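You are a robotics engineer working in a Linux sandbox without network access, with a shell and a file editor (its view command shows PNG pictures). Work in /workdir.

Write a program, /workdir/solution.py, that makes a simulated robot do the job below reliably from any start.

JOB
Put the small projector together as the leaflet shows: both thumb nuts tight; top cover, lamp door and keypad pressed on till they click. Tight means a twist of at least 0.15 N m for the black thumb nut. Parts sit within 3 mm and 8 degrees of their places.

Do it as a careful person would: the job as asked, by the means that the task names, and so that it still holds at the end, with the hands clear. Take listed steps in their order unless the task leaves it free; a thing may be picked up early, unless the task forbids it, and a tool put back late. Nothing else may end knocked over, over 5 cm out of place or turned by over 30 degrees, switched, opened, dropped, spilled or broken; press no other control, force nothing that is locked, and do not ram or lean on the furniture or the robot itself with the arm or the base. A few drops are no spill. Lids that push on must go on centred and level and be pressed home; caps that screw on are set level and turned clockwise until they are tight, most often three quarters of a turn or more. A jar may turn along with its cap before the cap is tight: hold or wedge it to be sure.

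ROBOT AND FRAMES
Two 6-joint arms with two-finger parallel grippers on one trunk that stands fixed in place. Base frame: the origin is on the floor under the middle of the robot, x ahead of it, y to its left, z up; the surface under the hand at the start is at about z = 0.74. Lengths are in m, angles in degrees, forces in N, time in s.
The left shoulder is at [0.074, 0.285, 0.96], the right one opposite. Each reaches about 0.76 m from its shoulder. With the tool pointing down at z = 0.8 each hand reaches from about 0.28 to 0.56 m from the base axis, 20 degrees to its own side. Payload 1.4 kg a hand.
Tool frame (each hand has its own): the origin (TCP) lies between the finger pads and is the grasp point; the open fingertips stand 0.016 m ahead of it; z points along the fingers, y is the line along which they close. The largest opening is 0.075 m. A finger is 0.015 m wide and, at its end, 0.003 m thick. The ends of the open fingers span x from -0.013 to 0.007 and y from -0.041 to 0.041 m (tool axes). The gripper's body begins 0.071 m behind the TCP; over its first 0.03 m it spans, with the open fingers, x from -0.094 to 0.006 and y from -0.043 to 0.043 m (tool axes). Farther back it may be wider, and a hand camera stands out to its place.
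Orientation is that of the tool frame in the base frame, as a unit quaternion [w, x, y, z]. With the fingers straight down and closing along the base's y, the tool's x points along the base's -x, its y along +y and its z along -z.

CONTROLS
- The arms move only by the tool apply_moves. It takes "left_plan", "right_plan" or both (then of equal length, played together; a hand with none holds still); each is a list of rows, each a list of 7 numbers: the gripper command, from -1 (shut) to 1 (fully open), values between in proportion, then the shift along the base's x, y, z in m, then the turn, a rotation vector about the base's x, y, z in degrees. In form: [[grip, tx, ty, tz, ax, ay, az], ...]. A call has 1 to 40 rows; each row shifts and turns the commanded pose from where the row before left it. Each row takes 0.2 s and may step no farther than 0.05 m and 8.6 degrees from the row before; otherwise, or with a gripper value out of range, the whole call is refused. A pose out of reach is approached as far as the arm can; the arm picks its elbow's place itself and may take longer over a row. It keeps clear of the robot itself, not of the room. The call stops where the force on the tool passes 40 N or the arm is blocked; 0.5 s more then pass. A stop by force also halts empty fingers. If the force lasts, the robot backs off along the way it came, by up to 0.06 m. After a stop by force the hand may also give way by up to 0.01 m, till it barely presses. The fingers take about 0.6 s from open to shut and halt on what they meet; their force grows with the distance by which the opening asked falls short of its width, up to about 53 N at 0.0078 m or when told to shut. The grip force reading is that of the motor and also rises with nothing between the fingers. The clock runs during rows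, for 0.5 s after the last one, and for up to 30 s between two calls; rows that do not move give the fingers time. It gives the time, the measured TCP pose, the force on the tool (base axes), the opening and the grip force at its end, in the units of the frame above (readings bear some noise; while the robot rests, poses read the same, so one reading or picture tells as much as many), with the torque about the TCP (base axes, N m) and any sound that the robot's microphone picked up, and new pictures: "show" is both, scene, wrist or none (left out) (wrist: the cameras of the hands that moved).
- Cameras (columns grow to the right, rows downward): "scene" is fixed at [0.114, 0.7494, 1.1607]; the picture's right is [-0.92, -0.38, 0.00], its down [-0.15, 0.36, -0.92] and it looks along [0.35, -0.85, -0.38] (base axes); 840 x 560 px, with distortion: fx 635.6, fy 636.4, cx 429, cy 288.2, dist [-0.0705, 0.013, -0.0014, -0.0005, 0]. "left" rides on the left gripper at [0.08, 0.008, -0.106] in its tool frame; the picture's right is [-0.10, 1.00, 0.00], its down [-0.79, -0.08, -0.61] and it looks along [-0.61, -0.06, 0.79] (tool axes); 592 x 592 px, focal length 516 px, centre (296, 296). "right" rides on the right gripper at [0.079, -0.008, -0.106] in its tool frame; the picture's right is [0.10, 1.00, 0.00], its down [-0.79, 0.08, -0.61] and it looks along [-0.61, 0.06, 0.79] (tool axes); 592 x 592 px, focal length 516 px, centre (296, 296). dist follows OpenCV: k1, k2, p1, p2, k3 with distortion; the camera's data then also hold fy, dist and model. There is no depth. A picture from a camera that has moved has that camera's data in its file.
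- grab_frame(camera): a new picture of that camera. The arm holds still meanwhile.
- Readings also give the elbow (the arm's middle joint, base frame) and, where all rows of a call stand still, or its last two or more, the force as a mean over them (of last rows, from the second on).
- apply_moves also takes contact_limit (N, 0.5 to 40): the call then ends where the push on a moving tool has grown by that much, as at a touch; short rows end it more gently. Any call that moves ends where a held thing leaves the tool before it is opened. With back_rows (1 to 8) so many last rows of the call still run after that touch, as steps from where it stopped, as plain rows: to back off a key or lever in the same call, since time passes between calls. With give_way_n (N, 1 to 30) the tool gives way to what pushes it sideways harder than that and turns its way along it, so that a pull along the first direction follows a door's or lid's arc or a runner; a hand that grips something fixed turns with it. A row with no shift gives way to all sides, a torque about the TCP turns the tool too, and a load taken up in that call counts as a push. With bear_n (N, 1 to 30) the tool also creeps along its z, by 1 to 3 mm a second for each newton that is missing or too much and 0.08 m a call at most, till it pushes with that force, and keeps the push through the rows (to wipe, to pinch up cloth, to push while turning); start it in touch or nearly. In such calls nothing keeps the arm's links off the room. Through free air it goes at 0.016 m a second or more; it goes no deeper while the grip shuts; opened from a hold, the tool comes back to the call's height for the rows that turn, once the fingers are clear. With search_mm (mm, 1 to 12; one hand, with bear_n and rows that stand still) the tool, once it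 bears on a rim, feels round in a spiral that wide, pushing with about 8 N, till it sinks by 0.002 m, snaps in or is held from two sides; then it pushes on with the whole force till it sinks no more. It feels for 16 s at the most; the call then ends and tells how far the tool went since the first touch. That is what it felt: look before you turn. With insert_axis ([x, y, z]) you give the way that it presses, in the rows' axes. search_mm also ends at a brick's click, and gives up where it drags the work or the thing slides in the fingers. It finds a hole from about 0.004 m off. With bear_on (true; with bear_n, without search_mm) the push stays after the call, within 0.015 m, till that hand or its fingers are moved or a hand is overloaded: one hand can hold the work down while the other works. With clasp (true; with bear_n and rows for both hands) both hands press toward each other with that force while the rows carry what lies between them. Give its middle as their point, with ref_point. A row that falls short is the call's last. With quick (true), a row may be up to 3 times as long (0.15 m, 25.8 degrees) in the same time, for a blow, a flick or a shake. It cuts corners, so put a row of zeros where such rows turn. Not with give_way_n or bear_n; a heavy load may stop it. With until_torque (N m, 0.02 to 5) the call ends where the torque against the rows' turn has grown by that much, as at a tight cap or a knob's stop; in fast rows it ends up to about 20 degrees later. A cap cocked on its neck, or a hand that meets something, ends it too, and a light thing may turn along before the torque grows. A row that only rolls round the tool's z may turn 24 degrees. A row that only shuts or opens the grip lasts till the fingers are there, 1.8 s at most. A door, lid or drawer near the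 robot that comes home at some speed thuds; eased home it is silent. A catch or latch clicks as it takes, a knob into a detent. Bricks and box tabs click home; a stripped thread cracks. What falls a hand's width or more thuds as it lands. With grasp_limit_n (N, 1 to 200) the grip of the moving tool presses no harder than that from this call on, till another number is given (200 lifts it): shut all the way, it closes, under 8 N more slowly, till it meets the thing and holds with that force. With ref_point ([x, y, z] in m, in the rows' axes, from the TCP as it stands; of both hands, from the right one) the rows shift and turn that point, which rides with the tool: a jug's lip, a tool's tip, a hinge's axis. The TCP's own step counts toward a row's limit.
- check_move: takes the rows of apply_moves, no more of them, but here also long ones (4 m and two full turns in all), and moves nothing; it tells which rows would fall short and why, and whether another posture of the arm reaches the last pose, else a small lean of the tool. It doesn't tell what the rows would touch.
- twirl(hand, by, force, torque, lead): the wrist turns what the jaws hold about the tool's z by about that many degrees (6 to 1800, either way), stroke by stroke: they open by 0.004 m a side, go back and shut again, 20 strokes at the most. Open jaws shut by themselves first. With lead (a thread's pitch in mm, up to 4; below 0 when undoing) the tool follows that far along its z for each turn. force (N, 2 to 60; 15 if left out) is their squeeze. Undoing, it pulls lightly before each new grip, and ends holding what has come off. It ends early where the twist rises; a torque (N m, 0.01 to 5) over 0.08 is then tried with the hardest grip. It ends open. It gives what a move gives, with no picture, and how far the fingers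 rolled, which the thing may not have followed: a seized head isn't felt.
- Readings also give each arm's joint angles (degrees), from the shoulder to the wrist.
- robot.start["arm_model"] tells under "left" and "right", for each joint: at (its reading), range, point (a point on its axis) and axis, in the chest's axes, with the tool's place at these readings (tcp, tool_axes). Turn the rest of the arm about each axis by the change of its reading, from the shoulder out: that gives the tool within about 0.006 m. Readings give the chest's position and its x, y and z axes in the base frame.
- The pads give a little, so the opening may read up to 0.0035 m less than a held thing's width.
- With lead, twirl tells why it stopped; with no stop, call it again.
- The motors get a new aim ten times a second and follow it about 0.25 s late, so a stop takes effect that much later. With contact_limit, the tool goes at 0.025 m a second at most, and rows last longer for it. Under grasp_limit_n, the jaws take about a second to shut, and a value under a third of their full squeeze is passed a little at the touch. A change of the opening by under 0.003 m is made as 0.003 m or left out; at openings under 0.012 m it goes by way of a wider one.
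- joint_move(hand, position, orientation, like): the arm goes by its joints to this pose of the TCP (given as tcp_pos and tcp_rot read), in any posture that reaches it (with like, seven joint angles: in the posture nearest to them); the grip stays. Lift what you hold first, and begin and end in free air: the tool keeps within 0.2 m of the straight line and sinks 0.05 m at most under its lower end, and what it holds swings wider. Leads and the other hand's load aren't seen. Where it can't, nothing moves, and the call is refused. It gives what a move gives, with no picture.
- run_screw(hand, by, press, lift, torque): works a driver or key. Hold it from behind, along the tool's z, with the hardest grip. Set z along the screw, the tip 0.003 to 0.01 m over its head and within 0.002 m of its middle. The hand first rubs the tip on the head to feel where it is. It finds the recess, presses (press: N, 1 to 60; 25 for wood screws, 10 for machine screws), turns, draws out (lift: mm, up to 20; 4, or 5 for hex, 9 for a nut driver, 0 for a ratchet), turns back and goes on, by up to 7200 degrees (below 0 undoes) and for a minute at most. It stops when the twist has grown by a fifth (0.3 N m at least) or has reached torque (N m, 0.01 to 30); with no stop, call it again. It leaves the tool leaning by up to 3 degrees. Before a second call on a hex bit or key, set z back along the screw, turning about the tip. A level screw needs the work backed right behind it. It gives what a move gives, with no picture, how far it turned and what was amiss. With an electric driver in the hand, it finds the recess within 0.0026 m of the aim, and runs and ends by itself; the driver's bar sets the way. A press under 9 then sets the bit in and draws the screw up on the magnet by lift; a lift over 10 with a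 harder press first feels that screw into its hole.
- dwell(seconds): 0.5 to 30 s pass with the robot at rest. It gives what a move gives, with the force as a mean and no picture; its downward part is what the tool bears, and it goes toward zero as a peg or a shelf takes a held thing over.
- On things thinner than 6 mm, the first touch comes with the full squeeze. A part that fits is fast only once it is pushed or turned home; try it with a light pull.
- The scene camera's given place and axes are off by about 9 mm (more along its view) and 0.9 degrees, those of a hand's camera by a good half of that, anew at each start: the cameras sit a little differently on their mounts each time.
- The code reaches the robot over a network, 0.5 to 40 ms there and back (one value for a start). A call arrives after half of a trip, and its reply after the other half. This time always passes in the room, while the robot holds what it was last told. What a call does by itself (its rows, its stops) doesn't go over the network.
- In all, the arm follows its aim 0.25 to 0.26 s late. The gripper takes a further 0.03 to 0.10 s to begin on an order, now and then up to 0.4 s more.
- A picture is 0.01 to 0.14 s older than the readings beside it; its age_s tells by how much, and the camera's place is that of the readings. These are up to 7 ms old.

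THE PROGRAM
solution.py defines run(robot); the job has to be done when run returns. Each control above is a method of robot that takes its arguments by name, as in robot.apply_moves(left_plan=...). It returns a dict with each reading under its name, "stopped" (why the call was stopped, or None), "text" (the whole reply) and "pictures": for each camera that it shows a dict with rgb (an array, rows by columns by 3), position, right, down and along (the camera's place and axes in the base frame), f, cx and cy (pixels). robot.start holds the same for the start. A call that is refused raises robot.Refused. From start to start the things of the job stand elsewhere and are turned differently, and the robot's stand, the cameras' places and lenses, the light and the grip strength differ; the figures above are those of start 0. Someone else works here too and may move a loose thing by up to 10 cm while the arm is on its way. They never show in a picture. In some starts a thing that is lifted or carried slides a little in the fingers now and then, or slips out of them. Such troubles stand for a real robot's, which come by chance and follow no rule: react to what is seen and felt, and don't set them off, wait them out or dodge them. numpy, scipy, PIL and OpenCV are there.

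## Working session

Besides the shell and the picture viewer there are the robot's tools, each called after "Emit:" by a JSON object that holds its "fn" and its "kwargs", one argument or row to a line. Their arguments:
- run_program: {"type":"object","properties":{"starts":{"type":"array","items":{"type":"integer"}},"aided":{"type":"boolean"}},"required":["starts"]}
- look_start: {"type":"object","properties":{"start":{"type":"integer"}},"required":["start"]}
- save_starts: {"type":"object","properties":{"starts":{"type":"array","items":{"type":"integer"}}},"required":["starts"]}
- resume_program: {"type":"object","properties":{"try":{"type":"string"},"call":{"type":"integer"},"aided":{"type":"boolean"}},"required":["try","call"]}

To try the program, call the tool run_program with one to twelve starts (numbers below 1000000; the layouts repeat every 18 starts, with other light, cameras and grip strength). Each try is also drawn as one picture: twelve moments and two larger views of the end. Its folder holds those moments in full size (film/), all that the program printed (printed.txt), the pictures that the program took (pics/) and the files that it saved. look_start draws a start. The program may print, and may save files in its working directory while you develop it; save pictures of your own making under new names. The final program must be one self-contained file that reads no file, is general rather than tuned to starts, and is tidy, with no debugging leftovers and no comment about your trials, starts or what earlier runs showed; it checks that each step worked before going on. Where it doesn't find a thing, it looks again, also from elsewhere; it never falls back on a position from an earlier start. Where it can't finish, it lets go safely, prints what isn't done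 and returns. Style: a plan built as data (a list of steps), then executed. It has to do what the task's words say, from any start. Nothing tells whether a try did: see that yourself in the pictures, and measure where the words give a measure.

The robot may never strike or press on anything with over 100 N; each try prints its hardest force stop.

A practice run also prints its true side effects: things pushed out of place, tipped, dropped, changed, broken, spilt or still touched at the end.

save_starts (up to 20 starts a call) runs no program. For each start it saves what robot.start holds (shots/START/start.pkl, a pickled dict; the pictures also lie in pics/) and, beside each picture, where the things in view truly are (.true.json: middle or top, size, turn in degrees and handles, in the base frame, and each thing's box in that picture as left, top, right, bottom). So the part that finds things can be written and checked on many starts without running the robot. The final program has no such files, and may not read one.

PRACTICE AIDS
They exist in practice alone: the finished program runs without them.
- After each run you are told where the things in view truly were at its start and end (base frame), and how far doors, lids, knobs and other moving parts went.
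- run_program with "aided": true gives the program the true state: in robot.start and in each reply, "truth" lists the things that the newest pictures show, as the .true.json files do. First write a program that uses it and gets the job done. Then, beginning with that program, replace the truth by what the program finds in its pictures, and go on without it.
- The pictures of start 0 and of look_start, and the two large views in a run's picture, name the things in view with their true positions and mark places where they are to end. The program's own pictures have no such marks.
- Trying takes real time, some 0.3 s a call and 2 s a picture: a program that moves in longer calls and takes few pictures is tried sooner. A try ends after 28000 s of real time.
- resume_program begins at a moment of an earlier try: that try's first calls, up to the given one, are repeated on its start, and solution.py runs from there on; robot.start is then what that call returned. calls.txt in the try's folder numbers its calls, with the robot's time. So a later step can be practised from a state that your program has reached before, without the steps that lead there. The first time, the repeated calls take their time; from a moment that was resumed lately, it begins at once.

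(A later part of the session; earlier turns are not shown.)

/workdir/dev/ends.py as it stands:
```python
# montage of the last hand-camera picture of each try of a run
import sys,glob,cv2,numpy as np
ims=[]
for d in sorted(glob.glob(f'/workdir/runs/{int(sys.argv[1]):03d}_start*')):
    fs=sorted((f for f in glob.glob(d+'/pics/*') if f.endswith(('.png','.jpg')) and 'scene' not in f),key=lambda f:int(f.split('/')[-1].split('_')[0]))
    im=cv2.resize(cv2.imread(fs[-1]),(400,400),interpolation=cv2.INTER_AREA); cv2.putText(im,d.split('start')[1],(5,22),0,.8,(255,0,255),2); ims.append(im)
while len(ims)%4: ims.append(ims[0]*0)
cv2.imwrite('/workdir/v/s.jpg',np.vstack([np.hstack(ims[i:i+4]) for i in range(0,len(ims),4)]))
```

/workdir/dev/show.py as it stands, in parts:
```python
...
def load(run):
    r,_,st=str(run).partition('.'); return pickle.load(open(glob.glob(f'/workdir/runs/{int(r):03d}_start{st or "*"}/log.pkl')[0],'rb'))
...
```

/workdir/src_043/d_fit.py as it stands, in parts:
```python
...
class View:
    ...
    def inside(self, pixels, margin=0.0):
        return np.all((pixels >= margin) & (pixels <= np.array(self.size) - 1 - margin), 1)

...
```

Emit:
{"fn": "run_program", "kwargs": {
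  "starts": [500,501,502,503,504,505,506,507,508,509,510,511]
}}

```text
start 500: the program ran to its end; ended at 1602 s after 1081 calls; force stops 0; side effects: none; picture: runs/043_start500/film.png
truly, at the start (base frame, m): projector bottom case middle [0.669, 0.039, 0.764], turned 173.0 degrees; optical unit middle [0.486, 0.009, 0.761], turned -137.0 degrees; colour wheel cassette middle [0.475, -0.255, 0.771], turned 0.0 degrees; lamp cartridge middle [0.808, -0.338, 0.764], turned 147.0 degrees; exhaust fan middle [0.596, -0.176, 0.765], turned 49.0 degrees; lamp blower middle [0.722, -0.367, 0.748], turned 175.0 degrees; ballast card middle [0.508, -0.389, 0.758], turned -62.0 degrees; mains board middle [0.755, -0.174, 0.752], turned -116.0 degrees; small loudspeaker middle [0.428, -0.083, 0.755], turned -42.0 degrees; pleated filter middle [0.475, -0.171, 0.769], turned 0.0 degrees; video board middle [0.535, 0.228, 0.748], turned -79.0 degrees; board spacer middle [0.535, -0.129, 0.752], turned -91.0 degrees; board spacer middle [0.434, 0.133, 0.752], turned -59.0 degrees; black thumb nut middle [0.505, 0.108, 0.749], turned -86.0 degrees; black thumb nut middle [0.529, 0.35, 0.749], turned -51.0 degrees; projector top cover middle [0.686, 0.284, 0.761], turned -101.0 degrees
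truly, at the end (base frame, m): projector bottom case middle [0.477, -0.494, 0.764], turned 89.0 degrees; projector top cover middle [0.477, -0.494, 0.786], turned 89.0 degrees; lamp door middle [0.51, -0.54, 0.81], turned -91.0 degrees; keypad middle [0.442, -0.463, 0.807], turned -91.0 degrees; slotted module holder middle [0.474, -0.255, 0.748], turned -90.0 degrees
The projector is put together.

start 501: the program ran to its end; ended at 1396 s after 957 calls; force stops 0; side effects: none; picture: runs/043_start501/film.png
truly, at the start (base frame, m): projector bottom case middle [0.582, -0.067, 0.764], turned 94.0 degrees; optical unit middle [0.458, -0.251, 0.761], turned 149.0 degrees; colour wheel cassette middle [0.352, -0.301, 0.771], turned 4.0 degrees; lamp cartridge middle [0.33, -0.481, 0.764], turned 124.0 degrees; exhaust fan middle [0.477, -0.4, 0.765], turned -36.0 degrees; lamp blower middle [0.611, -0.429, 0.748], turned 93.0 degrees; ballast card middle [0.476, -0.459, 0.758], turned -147.0 degrees; mains board middle [0.701, -0.272, 0.752], turned -6.0 degrees; small loudspeaker middle [0.534, -0.266, 0.755], turned -104.0 degrees; pleated filter middle [0.346, -0.217, 0.769], turned 4.0 degrees; video board middle [0.454, 0.179, 0.748], turned 69.0 degrees; board spacer middle [0.543, 0.112, 0.752], turned 79.0 degrees; board spacer middle [0.313, -0.158, 0.752], turned 94.0 degrees; black thumb nut middle [0.445, -0.148, 0.749], turned 111.0 degrees; black thumb nut middle [0.463, -0.094, 0.749], turned -79.0 degrees; projector top cover middle [0.647, 0.34, 0.761], turned 175.0 degrees
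truly, at the end (base frame, m): projector bottom case middle [0.446, -0.554, 0.764], turned 46.0 degrees; mains board middle [0.434, -0.514, 0.76], turned 46.0 degrees; pleated filter middle [0.527, -0.511, 0.769], turned 136.0 degrees; board spacer middle [0.399, -0.551, 0.766], turned 9.0 degrees; projector top cover middle [0.446, -0.554, 0.786], turned 46.0 degrees; lamp door middle [0.438, -0.61, 0.81], turned -134.0 degrees; keypad middle [0.442, -0.508, 0.807], turned -134.0 degrees; slotted module holder middle [0.352, -0.301, 0.748], turned -86.0 degrees
The projector is put together.

start 502: the program ran to its end; ended at 1496 s after 1017 calls; force stops 0; side effects: none; picture: runs/043_start502/film.png
truly, at the start (base frame, m): projector bottom case middle [0.584, -0.033, 0.764], turned -88.0 degrees; optical unit middle [0.565, -0.199, 0.761], turned 3.0 degrees; colour wheel cassette middle [0.468, -0.291, 0.771], turned 6.0 degrees; lamp cartridge middle [0.638, -0.402, 0.764], turned -92.0 degrees; exhaust fan middle [0.556, -0.296, 0.765], turned 117.0 degrees; lamp blower middle [0.572, -0.374, 0.748], turned 178.0 degrees; ballast card middle [0.507, -0.351, 0.766], turned -77.0 degrees; mains board middle [0.701, -0.275, 0.752], turned 96.0 degrees; small loudspeaker middle [0.37, -0.428, 0.755], turned -22.0 degrees; pleated filter middle [0.459, -0.208, 0.769], turned 6.0 degrees; video board middle [0.518, 0.182, 0.748], turned -103.0 degrees; board spacer middle [0.713, -0.07, 0.752], turned -151.0 degrees; board spacer middle [0.394, -0.2, 0.752], turned -56.0 degrees; black thumb nut middle [0.452, 0.019, 0.749], turned 33.0 degrees; black thumb nut middle [0.458, -0.129, 0.749], turned 178.0 degrees; projector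 top cover middle [0.704, 0.23, 0.761], turned -134.0 degrees
truly, at the end (base frame, m): projector bottom case middle [0.471, -0.022, 0.764], turned 105.0 degrees; projector top cover middle [0.471, -0.022, 0.786], turned 105.0 degrees; lamp door middle [0.516, -0.058, 0.81], turned 105.0 degrees; keypad middle [0.43, -0.001, 0.807], turned -76.0 degrees; slotted module holder middle [0.466, -0.291, 0.748], turned -83.0 degrees
The projector is put together.

start 503: the program ran to its end; ended at 1595 s after 1093 calls; force stops 0; side effects: none; picture: runs/043_start503/film.png
truly, at the start (base frame, m): projector bottom case middle [0.517, -0.063, 0.764], turned -89.0 degrees; optical unit middle [0.558, -0.247, 0.761], turned -67.0 degrees; colour wheel cassette middle [0.431, -0.31, 0.771], turned 2.0 degrees; lamp cartridge middle [0.716, -0.281, 0.764], turned -1.0 degrees; exhaust fan middle [0.42, -0.465, 0.765], turned 46.0 degrees; lamp blower middle [0.592, -0.359, 0.748], turned 72.0 degrees; ballast card middle [0.367, -0.258, 0.758], turned -90.0 degrees; mains board middle [0.693, -0.106, 0.752], turned 143.0 degrees; small loudspeaker middle [0.528, -0.387, 0.755], turned -43.0 degrees; pleated filter middle [0.428, -0.226, 0.769], turned 2.0 degrees; video board middle [0.458, 0.155, 0.748], turned -94.0 degrees; board spacer middle [0.388, -0.163, 0.752], turned -153.0 degrees; board spacer middle [0.542, 0.121, 0.752], turned -133.0 degrees; black thumb nut middle [0.392, -0.067, 0.749], turned -143.0 degrees; black thumb nut middle [0.361, 0.321, 0.749], turned -9.0 degrees; projector top cover middle [0.605, 0.308, 0.761], turned 81.0 degrees
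truly, at the end (base frame, m): projector bottom case middle [0.444, 0.479, 0.764], turned 90.0 degrees; optical unit middle [0.49, 0.515, 0.769], turned 90.0 degrees; projector top cover middle [0.444, 0.479, 0.786], turned 90.0 degrees; lamp door middle [0.478, 0.433, 0.81], turned -90.0 degrees; keypad middle [0.409, 0.509, 0.807], turned 90.0 degrees; slotted module holder middle [0.431, -0.31, 0.748], turned -87.0 degrees
The projector is put together.

start 504: the program ran to its end; ended at 1272 s after 878 calls; force stops 0; side effects: none; picture: runs/043_start504/film.png
truly, at the start (base frame, m): projector bottom case middle [0.421, -0.072, 0.764], turned -96.0 degrees; optical unit middle [0.386, -0.263, 0.761], turned 63.0 degrees; colour wheel cassette middle [0.275, -0.355, 0.771], turned 0.0 degrees; lamp cartridge middle [0.458, -0.535, 0.764], turned 36.0 degrees; exhaust fan middle [0.565, -0.481, 0.765], turned -16.0 degrees; lamp blower middle [0.558, -0.351, 0.748], turned 33.0 degrees; ballast card middle [0.303, -0.2, 0.758], turned -75.0 degrees; mains board middle [0.432, -0.411, 0.752], turned 102.0 degrees; small loudspeaker middle [0.499, -0.239, 0.755], turned 51.0 degrees; pleated filter middle [0.275, -0.271, 0.769], turned 0.0 degrees; video board middle [0.316, 0.122, 0.748], turned -92.0 degrees; board spacer middle [0.57, -0.13, 0.752], turned -97.0 degrees; board spacer middle [0.307, -0.001, 0.752], turned -175.0 degrees; black thumb nut middle [0.539, -0.036, 0.749], turned -8.0 degrees; black thumb nut middle [0.29, 0.217, 0.749], turned -119.0 degrees; projector top cover middle [0.451, 0.198, 0.761], turned 81.0 degrees
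truly, at the end (base frame, m): projector bottom case middle [0.418, -0.075, 0.764], turned 92.0 degrees; projector top cover middle [0.418, -0.075, 0.786], turned 92.0 degrees; lamp door middle [0.454, -0.119, 0.81], turned -87.0 degrees; keypad middle [0.382, -0.046, 0.807], turned -88.0 degrees; slotted module holder middle [0.275, -0.355, 0.748], turned -90.0 degrees
The projector is put together.

start 505: the program ran to its end; ended at 1711 s after 1162 calls; force stops 0; side effects: none; picture: runs/043_start505/film.png
truly, at the start (base frame, m): projector bottom case middle [0.685, 0.087, 0.764], turned -107.0 degrees; optical unit middle [0.619, -0.088, 0.761], turned -85.0 degrees; colour wheel cassette middle [0.474, -0.106, 0.771], turned 3.0 degrees; lamp cartridge middle [0.64, -0.37, 0.764], turned 122.0 degrees; exhaust fan middle [0.727, -0.098, 0.765], turned 117.0 degrees; lamp blower middle [0.543, -0.357, 0.748], turned 70.0 degrees; ballast card middle [0.582, -0.251, 0.758], turned 68.0 degrees; mains board middle [0.668, -0.231, 0.752], turned -6.0 degrees; small loudspeaker middle [0.534, 0.1, 0.755], turned 141.0 degrees; pleated filter middle [0.47, -0.022, 0.769], turned 3.0 degrees; video board middle [0.533, 0.298, 0.748], turned -96.0 degrees; board spacer middle [0.505, 0.141, 0.752], turned 110.0 degrees; board spacer middle [0.502, -0.287, 0.752], turned -167.0 degrees; black thumb nut middle [0.467, 0.078, 0.749], turned -27.0 degrees; black thumb nut middle [0.44, 0.144, 0.749], turned -86.0 degrees; projector top cover middle [0.792, 0.363, 0.761], turned 159.0 degrees
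truly, at the end (base frame, m): projector bottom case middle [0.527, -0.344, 0.764], turned 103.0 degrees; optical unit middle [0.564, -0.3, 0.769], turned 104.0 degrees; projector top cover middle [0.527, -0.344, 0.786], turned 103.0 degrees; lamp door middle [0.57, -0.381, 0.81], turned -77.0 degrees
The projector is put together.

start 506: the program ran to its end; ended at 1474 s after 1017 calls; force stops 0; side effects: none; picture: runs/043_start506/film.png
truly, at the start (base frame, m): projector bottom case middle [0.545, -0.1, 0.764], turned -90.0 degrees; optical unit middle [0.699, -0.087, 0.761], turned 41.0 degrees; colour wheel cassette middle [0.447, -0.358, 0.771], turned 3.0 degrees; lamp cartridge middle [0.401, -0.574, 0.764], turned -111.0 degrees; exhaust fan middle [0.407, -0.226, 0.765], turned 28.0 degrees; lamp blower middle [0.603, -0.474, 0.748], turned 122.0 degrees; ballast card middle [0.732, -0.295, 0.758], turned -15.0 degrees; mains board middle [0.567, -0.352, 0.752], turned 7.0 degrees; small loudspeaker middle [0.534, -0.232, 0.755], turned 1.0 degrees; pleated filter middle [0.443, -0.274, 0.769], turned 3.0 degrees; video board middle [0.508, 0.1, 0.748], turned -109.0 degrees; board spacer middle [0.409, -0.078, 0.752], turned -41.0 degrees; board spacer middle [0.529, -0.284, 0.752], turned 72.0 degrees; black thumb nut middle [0.406, -0.03, 0.749], turned -151.0 degrees; black thumb nut middle [0.416, 0.272, 0.749], turned -77.0 degrees; projector top cover middle [0.685, 0.142, 0.761], turned -81.0 degrees
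truly, at the end (base frame, m): projector bottom case middle [0.458, -0.093, 0.764], turned 90.0 degrees; exhaust fan middle [0.488, -0.182, 0.773], turned 180.0 degrees; projector top cover middle [0.458, -0.093, 0.786], turned 90.0 degrees; lamp door middle [0.491, -0.139, 0.81], turned -90.0 degrees; slotted module holder middle [0.446, -0.358, 0.748], turned -87.0 degrees
The projector is put together.

start 507: the program ran to its end; ended at 1514 s after 1067 calls; force stops 0; side effects: none; picture: runs/043_start507/film.png
truly, at the start (base frame, m): projector bottom case middle [0.575, -0.094, 0.764], turned -89.0 degrees; optical unit middle [0.674, -0.269, 0.761], turned 61.0 degrees; colour wheel cassette middle [0.411, -0.353, 0.771], turned 2.0 degrees; lamp cartridge middle [0.521, -0.295, 0.764], turned 138.0 degrees; exhaust fan middle [0.564, -0.382, 0.765], turned -15.0 degrees; lamp blower middle [0.609, -0.511, 0.748], turned 108.0 degrees; ballast card middle [0.388, -0.518, 0.758], turned 4.0 degrees; mains board middle [0.726, -0.388, 0.752], turned 30.0 degrees; small loudspeaker middle [0.382, -0.193, 0.755], turned -139.0 degrees; pleated filter middle [0.408, -0.269, 0.769], turned 2.0 degrees; video board middle [0.505, 0.127, 0.748], turned 105.0 degrees; board spacer middle [0.37, -0.148, 0.752], turned 113.0 degrees; board spacer middle [0.436, -0.097, 0.752], turned 178.0 degrees; black thumb nut middle [0.694, -0.154, 0.749], turned 49.0 degrees; black thumb nut middle [0.373, -0.008, 0.749], turned -68.0 degrees; projector top cover middle [0.7, 0.224, 0.761], turned -4.0 degrees
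truly, at the end (base frame, m): projector bottom case middle [0.512, -0.173, 0.764], turned 120.0 degrees; projector top cover middle [0.512, -0.173, 0.786], turned 120.0 degrees; lamp door middle [0.565, -0.196, 0.81], turned -60.0 degrees; keypad middle [0.467, -0.165, 0.807], turned 120.0 degrees; slotted module holder middle [0.41, -0.353, 0.748], turned -88.0 degrees
The projector is put together.

start 508: the program ran to its end; ended at 1485 s after 1001 calls; force stops 0; side effects: none; picture: runs/043_start508/film.png
truly, at the start (base frame, m): projector bottom case middle [0.561, -0.085, 0.764], turned 90.0 degrees; optical unit middle [0.416, -0.179, 0.761], turned -124.0 degrees; colour wheel cassette middle [0.425, -0.355, 0.771], turned 0.0 degrees; lamp cartridge middle [0.585, -0.321, 0.764], turned -121.0 degrees; exhaust fan middle [0.541, -0.485, 0.765], turned 80.0 degrees; lamp blower middle [0.68, -0.294, 0.748], turned 91.0 degrees; ballast card middle [0.487, -0.517, 0.758], turned 102.0 degrees; mains board middle [0.746, -0.39, 0.752], turned 10.0 degrees; small loudspeaker middle [0.363, -0.307, 0.755], turned 93.0 degrees; pleated filter middle [0.425, -0.271, 0.769], turned 0.0 degrees; video board middle [0.51, 0.119, 0.748], turned 73.0 degrees; board spacer middle [0.715, -0.141, 0.752], turned -147.0 degrees; board spacer middle [0.424, -0.082, 0.752], turned -9.0 degrees; black thumb nut middle [0.534, 0.225, 0.749], turned -50.0 degrees; black thumb nut middle [0.377, 0.13, 0.749], turned 120.0 degrees; projector top cover middle [0.652, 0.228, 0.761], turned -93.0 degrees
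truly, at the end (base frame, m): projector bottom case middle [0.466, -0.105, 0.764], turned 104.0 degrees; projector top cover middle [0.466, -0.105, 0.786], turned 104.0 degrees; lamp door middle [0.511, -0.142, 0.81], turned -75.0 degrees; keypad middle [0.425, -0.085, 0.807], turned 104.0 degrees; slotted module holder middle [0.425, -0.355, 0.748], turned -90.0 degrees
The projector is put together.

start 509: the program ran to its end; ended at 1744 s after 1163 calls; force stops 0; side effects: none; picture: runs/043_start509/film.png
truly, at the start (base frame, m): projector bottom case middle [0.545, 0.0, 0.764], turned -90.0 degrees; optical unit middle [0.686, 0.002, 0.761], turned 25.0 degrees; colour wheel cassette middle [0.419, -0.27, 0.771], turned 1.0 degrees; lamp cartridge middle [0.648, -0.418, 0.764], turned -163.0 degrees; exhaust fan middle [0.549, -0.408, 0.765], turned -81.0 degrees; lamp blower middle [0.532, -0.267, 0.748], turned 178.0 degrees; ballast card middle [0.436, -0.477, 0.758], turned -96.0 degrees; mains board middle [0.409, -0.092, 0.752], turned -75.0 degrees; small loudspeaker middle [0.699, -0.139, 0.755], turned 28.0 degrees; pleated filter middle [0.417, -0.186, 0.769], turned 1.0 degrees; video board middle [0.449, 0.199, 0.748], turned -71.0 degrees; board spacer middle [0.414, 0.064, 0.752], turned 154.0 degrees; board spacer middle [0.487, 0.323, 0.752], turned -93.0 degrees; black thumb nut middle [0.515, -0.143, 0.749], turned 163.0 degrees; black thumb nut middle [0.364, 0.218, 0.749], turned -112.0 degrees; projector top cover middle [0.609, 0.252, 0.761], turned -89.0 degrees
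truly, at the end (base frame, m): projector bottom case middle [0.463, 0.484, 0.764], turned 106.0 degrees; projector top cover middle [0.463, 0.484, 0.786], turned 106.0 degrees; lamp door middle [0.508, 0.449, 0.81], turned 106.0 degrees; keypad middle [0.421, 0.504, 0.807], turned 106.0 degrees; slotted module holder middle [0.418, -0.27, 0.748], turned -88.0 degrees
The projector is put together.

start 510: the program ran to its end; ended at 1290 s after 887 calls; force stops 0; side effects: none; picture: runs/043_start510/film.png
truly, at the start (base frame, m): projector bottom case middle [0.411, 0.021, 0.764], turned -90.0 degrees; optical unit middle [0.613, -0.217, 0.761], turned -47.0 degrees; colour wheel cassette middle [0.361, -0.297, 0.771], turned -6.0 degrees; lamp cartridge middle [0.552, -0.07, 0.764], turned -3.0 degrees; exhaust fan middle [0.327, -0.431, 0.747], turned 153.0 degrees; lamp blower middle [0.444, -0.48, 0.748], turned -40.0 degrees; ballast card middle [0.471, -0.321, 0.758], turned 39.0 degrees; mains board middle [0.581, -0.364, 0.752], turned -46.0 degrees; small loudspeaker middle [0.508, -0.125, 0.755], turned 22.0 degrees; pleated filter middle [0.37, -0.214, 0.769], turned -6.0 degrees; video board middle [0.584, 0.053, 0.748], turned 41.0 degrees; board spacer middle [0.39, -0.163, 0.752], turned 84.0 degrees; board spacer middle [0.525, -0.182, 0.752], turned -168.0 degrees; black thumb nut middle [0.305, -0.149, 0.749], turned 44.0 degrees; black thumb nut middle [0.332, 0.383, 0.749], turned 39.0 degrees; projector top cover middle [0.558, 0.25, 0.761], turned -90.0 degrees
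truly, at the end (base frame, m): projector bottom case middle [0.412, 0.007, 0.764], turned 76.0 degrees; optical unit middle [0.466, 0.029, 0.769], turned 76.0 degrees; projector top cover middle [0.412, 0.007, 0.786], turned 76.0 degrees; lamp door middle [0.433, -0.046, 0.81], turned 76.0 degrees; keypad middle [0.385, 0.045, 0.807], turned -104.0 degrees; slotted module holder middle [0.36, -0.297, 0.748], turned -96.0 degrees
The projector is put together.

start 511: the program ran to its end; ended at 1661 s after 1130 calls; force stops 0; side effects: none; picture: runs/043_start511/film.png
truly, at the start (base frame, m): projector bottom case middle [0.617, 0.023, 0.764], turned 172.0 degrees; optical unit middle [0.705, -0.156, 0.761], turned -164.0 degrees; colour wheel cassette middle [0.413, -0.277, 0.771], turned -2.0 degrees; lamp cartridge middle [0.533, -0.128, 0.764], turned 146.0 degrees; exhaust fan middle [0.628, -0.239, 0.765], turned 178.0 degrees; lamp blower middle [0.504, -0.359, 0.748], turned -9.0 degrees; ballast card middle [0.61, -0.302, 0.758], turned -139.0 degrees; mains board middle [0.709, -0.272, 0.752], turned -102.0 degrees; small loudspeaker middle [0.437, -0.122, 0.755], turned 106.0 degrees; pleated filter middle [0.415, -0.193, 0.769], turned -2.0 degrees; video board middle [0.42, 0.09, 0.748], turned -89.0 degrees; board spacer middle [0.39, -0.037, 0.752], turned 69.0 degrees; board spacer middle [0.454, -0.077, 0.752], turned 59.0 degrees; black thumb nut middle [0.366, 0.359, 0.749], turned 115.0 degrees; black thumb nut middle [0.504, 0.257, 0.749], turned 105.0 degrees; projector top cover middle [0.637, 0.29, 0.761], turned -88.0 degrees
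truly, at the end (base frame, m): projector bottom case middle [0.461, -0.538, 0.764], turned 74.0 degrees; projector top cover middle [0.461, -0.538, 0.786], turned 74.0 degrees; lamp door middle [0.482, -0.591, 0.81], turned 74.0 degrees; keypad middle [0.436, -0.5, 0.807], turned -106.0 degrees; slotted module holder middle [0.412, -0.277, 0.748], turned -91.0 degrees
The projector is put together.
```

```bash
cd /workdir && cmp solution.py /tmp/solution_043.py && cmp solution.py runs/043_start500/solution.py && echo "solution.py is the tried build"; python dev/ends.py 43; ls runs/043_start505 ; ls runs/043_start505/pics | tail -4; head -5 runs/043_start505/calls.txt; grep -c . runs/043_start5*/printed.txt; awk '{ $1="";$2="";$3=""; print }' runs/043_start5*/calls.txt | sort | uniq -c | sort -rn | head
```

```text
solution.py is the tried build
calls.txt
film
film.png
pics
printed.txt
solution.py
984_right.json
984_right.png
992_right.json
992_right.png
1 2.2 s apply_moves
2 2.9 s apply_moves
3 5.5 s apply_moves
4 6.2 s apply_moves
5 6.2 s grab_frame
runs/043_start500/printed.txt:1
runs/043_start501/printed.txt:1
runs/043_start502/printed.txt:1
runs/043_start503/printed.txt:1
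runs/043_start504/printed.txt:1
runs/043_start505/printed.txt:1
runs/043_start506/printed.txt:1
runs/043_start507/printed.txt:1
runs/043_start508/printed.txt:1
runs/043_start509/printed.txt:1
runs/043_start510/printed.txt:1
runs/043_start511/printed.txt:1
  10247    apply_moves
   2206    grab_frame
```

View /workdir/v/s.jpg

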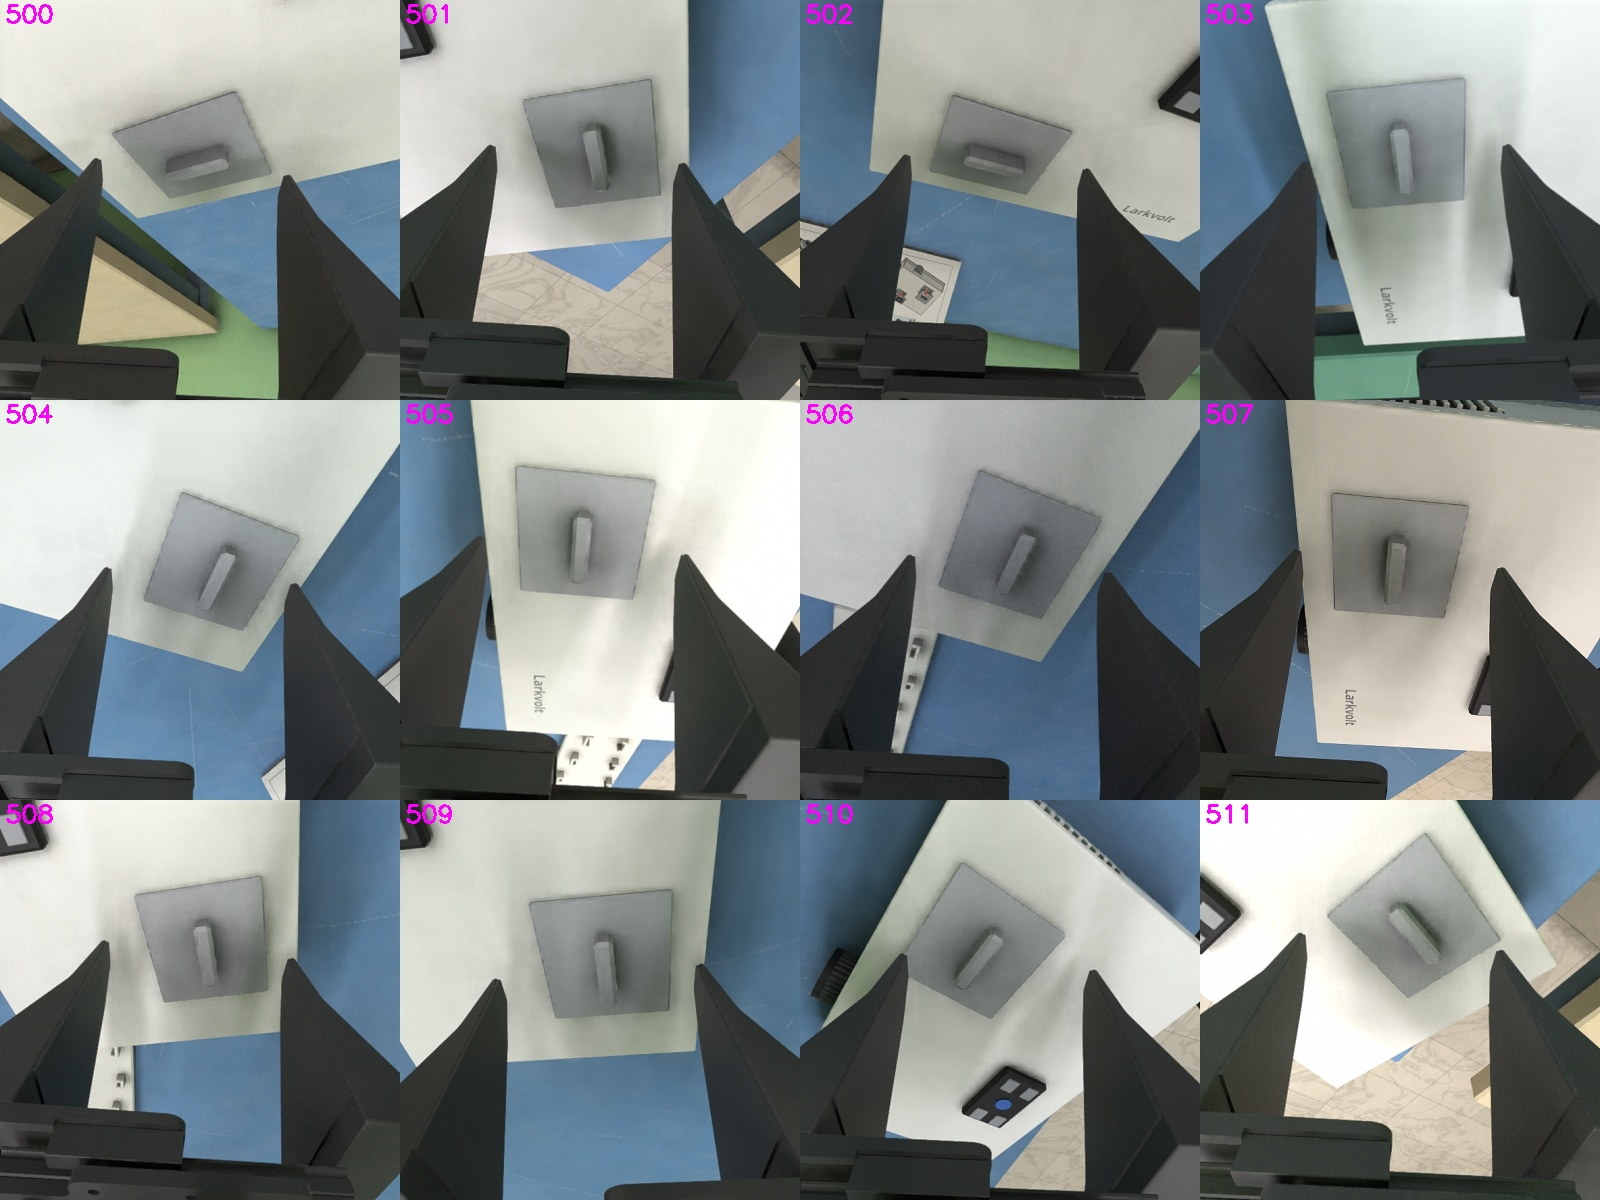

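```bash
cd /workdir && python - <<'E'
import glob,cv2,numpy as np
# true end poses as reported (case x,y,yaw ; door x,y,z,yaw ; keypad x,y,z,yaw)
E={500:((477,-494,89),(510,-540,810,-91),(442,-463,807,-91)),501:((446,-554,46),(438,-610,810,-134),(442,-508,807,-134)),
502:((471,-22,105),(516,-58,810,105),(430,-1,807,-76)),503:((444,479,90),(478,433,810,-90),(409,509,807,90)),
504:((418,-75,92),(454,-119,810,-87),(382,-46,807,-88)),505:((527,-344,103),(570,-381,810,-77),None),506:((458,-93,90),(491,-139,810,-90),None),
507:((512,-173,120),(565,-196,810,-60),(467,-165,807,120)),508:((466,-105,104),(511,-142,810,-75),(425,-85,807,104)),
509:((463,484,106),(508,449,810,106),(421,504,807,106)),510:((412,7,76),(433,-46,810,76),(385,45,807,-104)),511:((461,-538,74),(482,-591,810,74),(436,-500,807,-106))}
for s,(c,d,k) in E.items():
    a=np.radians(c[2]); R=np.array([[np.cos(a),np.sin(a)],[-np.sin(a),np.cos(a)]])
    f=lambda p,due:'not listed' if p is None else '%.1f mm %d deg'%(np.linalg.norm(R@(np.array(p[:2])-c[:2])-due),abs((p[3]-c[2]+90)%180-90))
    print(s,'door',f(d,(-46,-34)),'| keypad',f(k,(30,35)))
def pics(s): return sorted((f for f in glob.glob(f'runs/043_start{s}/pics/*.png') if 'scene' not in f),key=lambda f:int(f.split('/')[-1].split('_')[0]))
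def tile(f,t,n=400):
    im=cv2.resize(cv2.imread(f),(n,n),interpolation=cv2.INTER_AREA); cv2.putText(im,t,(5,22),0,.7,(255,0,255),2); return im
ims=[]
for s in E:
    fs=pics(s); sc=[]
    for f in fs:
        im=cv2.imread(f)[:400].astype(float); b,g,r=im.transpose(2,0,1); sc.append(((g>1.3*r)&(g>1.15*b)&(g<150)&(g>40))[60:330,130:470].mean())
    sc=np.array(sc); good=[i for i in range(3,len(sc)) if (sc[i-3:i+1]>0.02).all() and i>0.55*len(sc)]
    i=good[-1]; ims.append(tile(fs[i],f"{s} #{i}/{len(fs)}"))
cv2.imwrite('v/inside.jpg',np.vstack([np.hstack(ims[i:i+4]) for i in range(0,12,4)]))
ims=[tile(f,f"{s} {f.split('/')[-1][:-4]}",260) for s in (505,506) for f in pics(s)[-18:-6]]
cv2.imwrite('v/keypads.jpg',np.vstack([np.hstack(ims[i:i+6]) for i in range(0,24,6)]))
E
```

```text
500 door 0.6 mm 0 deg | keypad 0.7 mm 0 deg
501 door 0.9 mm 0 deg | keypad 0.4 mm 0 deg
502 door 0.4 mm 0 deg | keypad 1.2 mm 1 deg
503 door 0.0 mm 0 deg | keypad 0.0 mm 0 deg
504 door 0.9 mm 1 deg | keypad 0.2 mm 0 deg
505 door 0.5 mm 0 deg | keypad not listed
506 door 1.0 mm 0 deg | keypad not listed
507 door 0.6 mm 0 deg | keypad 0.6 mm 0 deg
508 door 1.1 mm 1 deg | keypad 0.7 mm 0 deg
509 door 0.4 mm 0 deg | keypad 0.8 mm 0 deg
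510 door 0.9 mm 0 deg | keypad 0.5 mm 0 deg
511 door 1.2 mm 0 deg | keypad 0.6 mm 0 deg
```

View /workdir/v/inside.jpg

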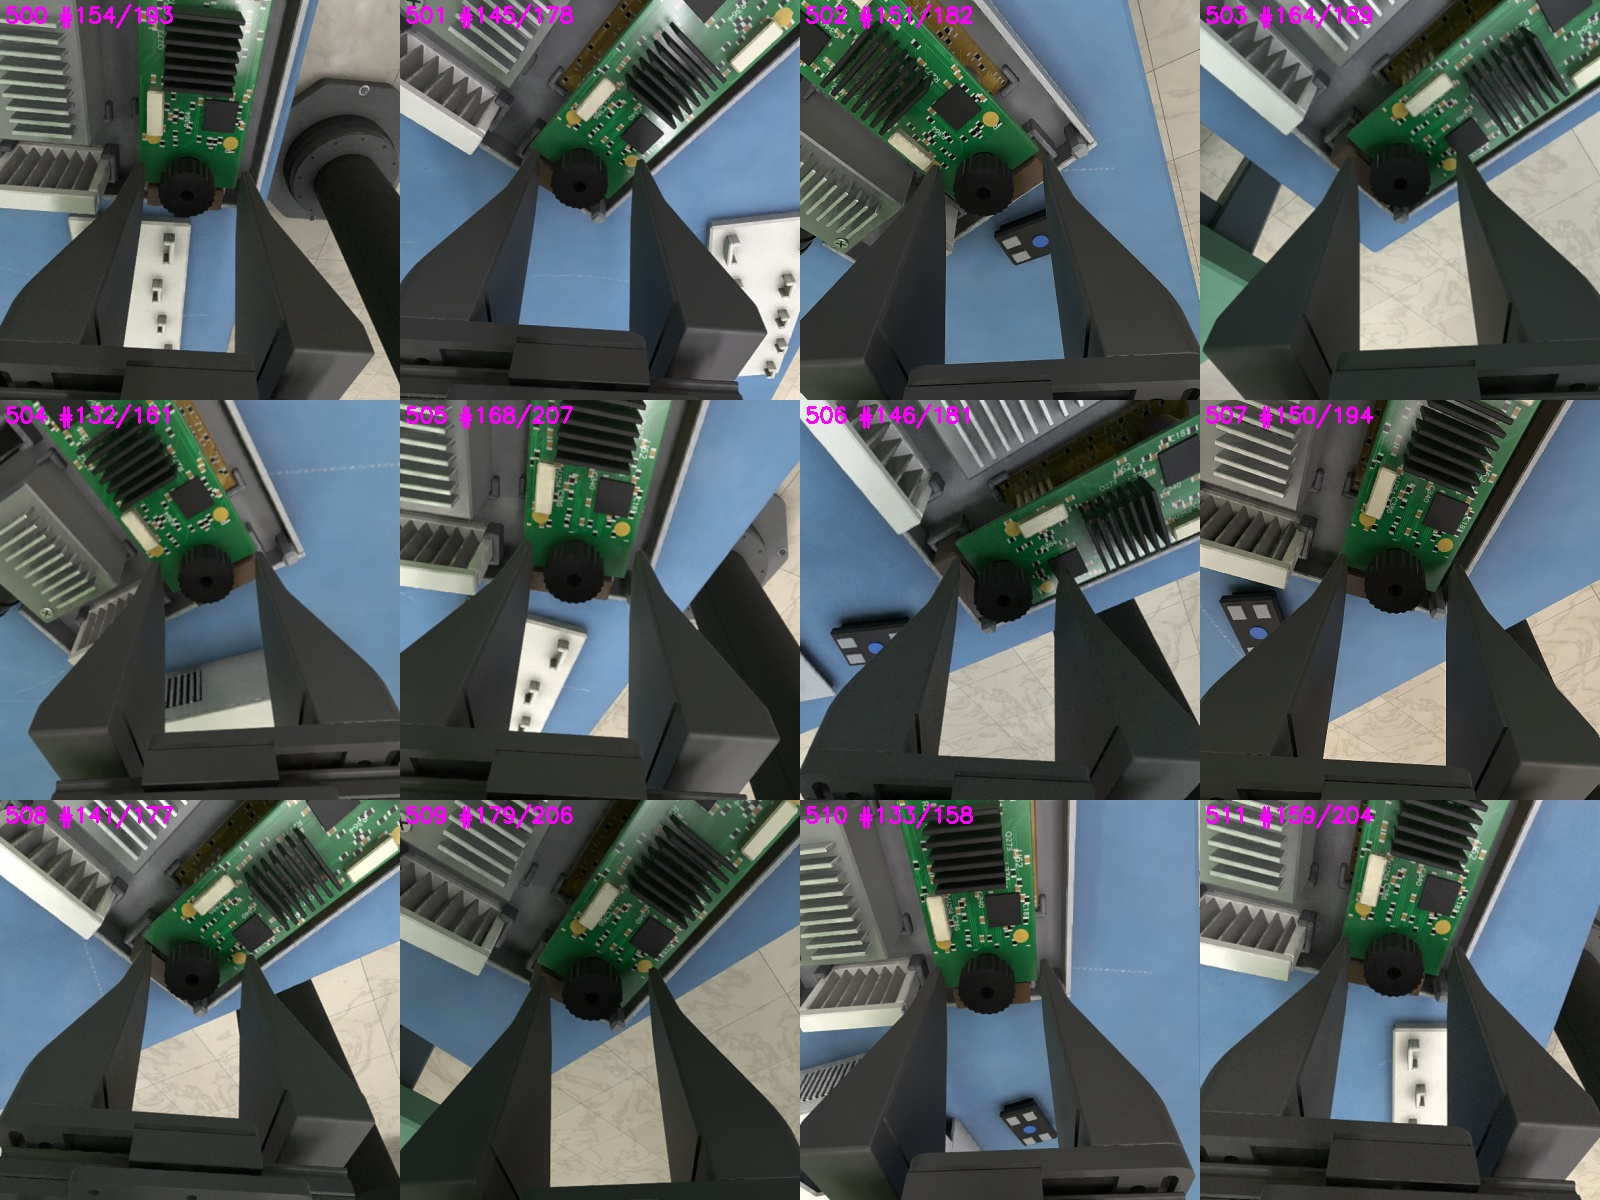

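View /workdir/v/keypads.jpg

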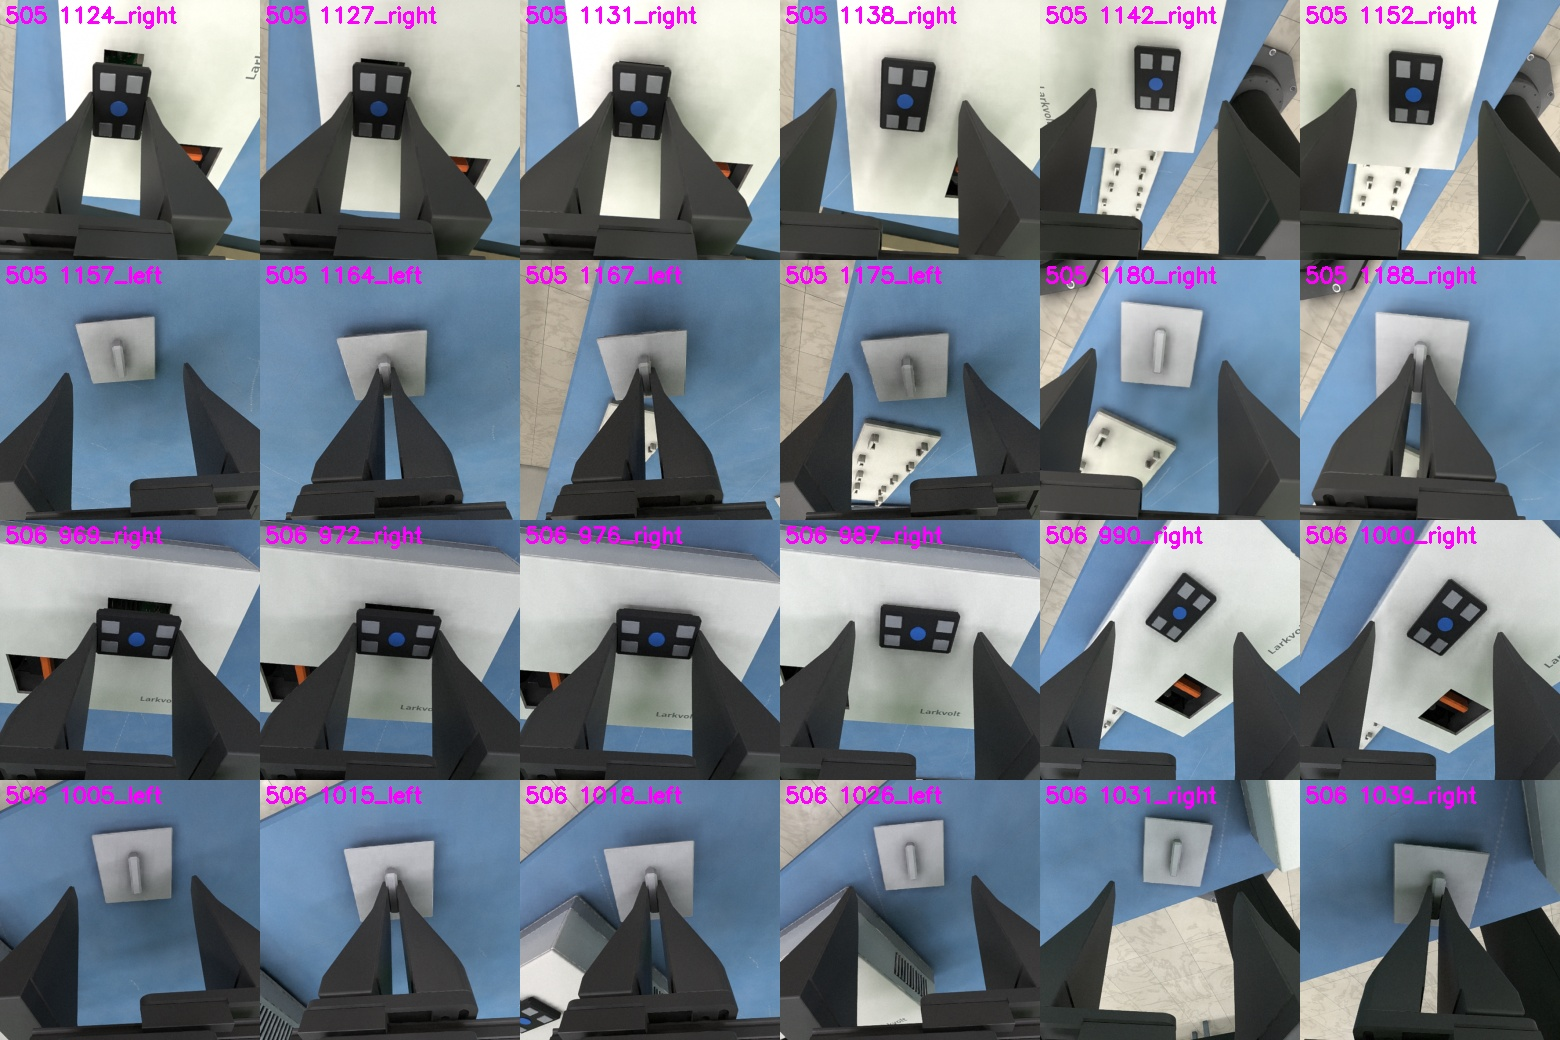

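```bash
cd /workdir && cat runs/043_start505/pics/992_right.json | head -c 600; echo; cat > dev/searches.py <<'E'
# where a try without a trace broke off to search: the last pictures before each search, and its first one
import sys,glob,json,cv2,numpy as np
rows=[]
for d in sorted(glob.glob(f'/workdir/runs/{int(sys.argv[1]):03d}_start*')):
    fs=sorted((f for f in glob.glob(d+'/pics/*.png') if 'scene' not in f),key=lambda f:int(f.split('/')[-1].split('_')[0]))
    z=np.array([json.load(open(f[:-4]+'.json'))['position'][2] for f in fs]); high=z>0.995
    first=int(np.argmin(high)); runs=[]
    for i in range(first,len(fs)):
        if high[i] and not high[i-1]: runs.append([i,0])
        if high[i]: runs[-1][1]+=1
    s=d.split('start')[1]; print(s,len(fs),'survey',first,runs)
    for i,n in runs:
        row=[]
        for k in (i-3,i-2,i-1,i):
            im=cv2.resize(cv2.imread(fs[k]),(200,200),interpolation=cv2.INTER_AREA); cv2.putText(im,f'{s} #{k}',(3,15),0,.5,(255,0,255),2); row.append(im)
        rows.append(np.pad(np.hstack(row),((0,4),(0,10),(0,0))))
while len(rows)%2: rows.append(rows[0]*0)
for p in range(0,len(rows),14):
    part=rows[p:p+14]; cv2.imwrite(f'/workdir/v/search{p//14}.jpg',np.vstack([np.hstack(part[i:i+2]) for i in range(0,len(part),2)]))
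print(len(rows))
E
python dev/searches.py 43
```

```text
{"position": [0.5, -0.351, 0.9213], "right": [-0.9028, -0.422, -0.0829], "down": [-0.3901, 0.7221, 0.5714], "along": [-0.1812, 0.5482, -0.8165], "f": 516.0, "cx": 296.0, "cy": 296.0, "age_s": 0.027}
500 193 survey 15 [[19, 2], [155, 2]]
501 178 survey 22 [[26, 2], [146, 2]]
502 182 survey 18 [[22, 2], [36, 2], [97, 1], [152, 2]]
503 189 survey 18 [[22, 2]]
504 161 survey 23 [[33, 1]]
505 207 survey 17 [[33, 2], [169, 2]]
506 181 survey 17 [[29, 2], [147, 2]]
507 194 survey 20 [[28, 2], [151, 2], [157, 2]]
508 177 survey 14 [[22, 2], [86, 1], [142, 3]]
509 206 survey 17 [[21, 2], [77, 1], [93, 1]]
510 158 survey 20 [[136, 2]]
511 204 survey 22 [[37, 1], [160, 2], [168, 2]]
28
```

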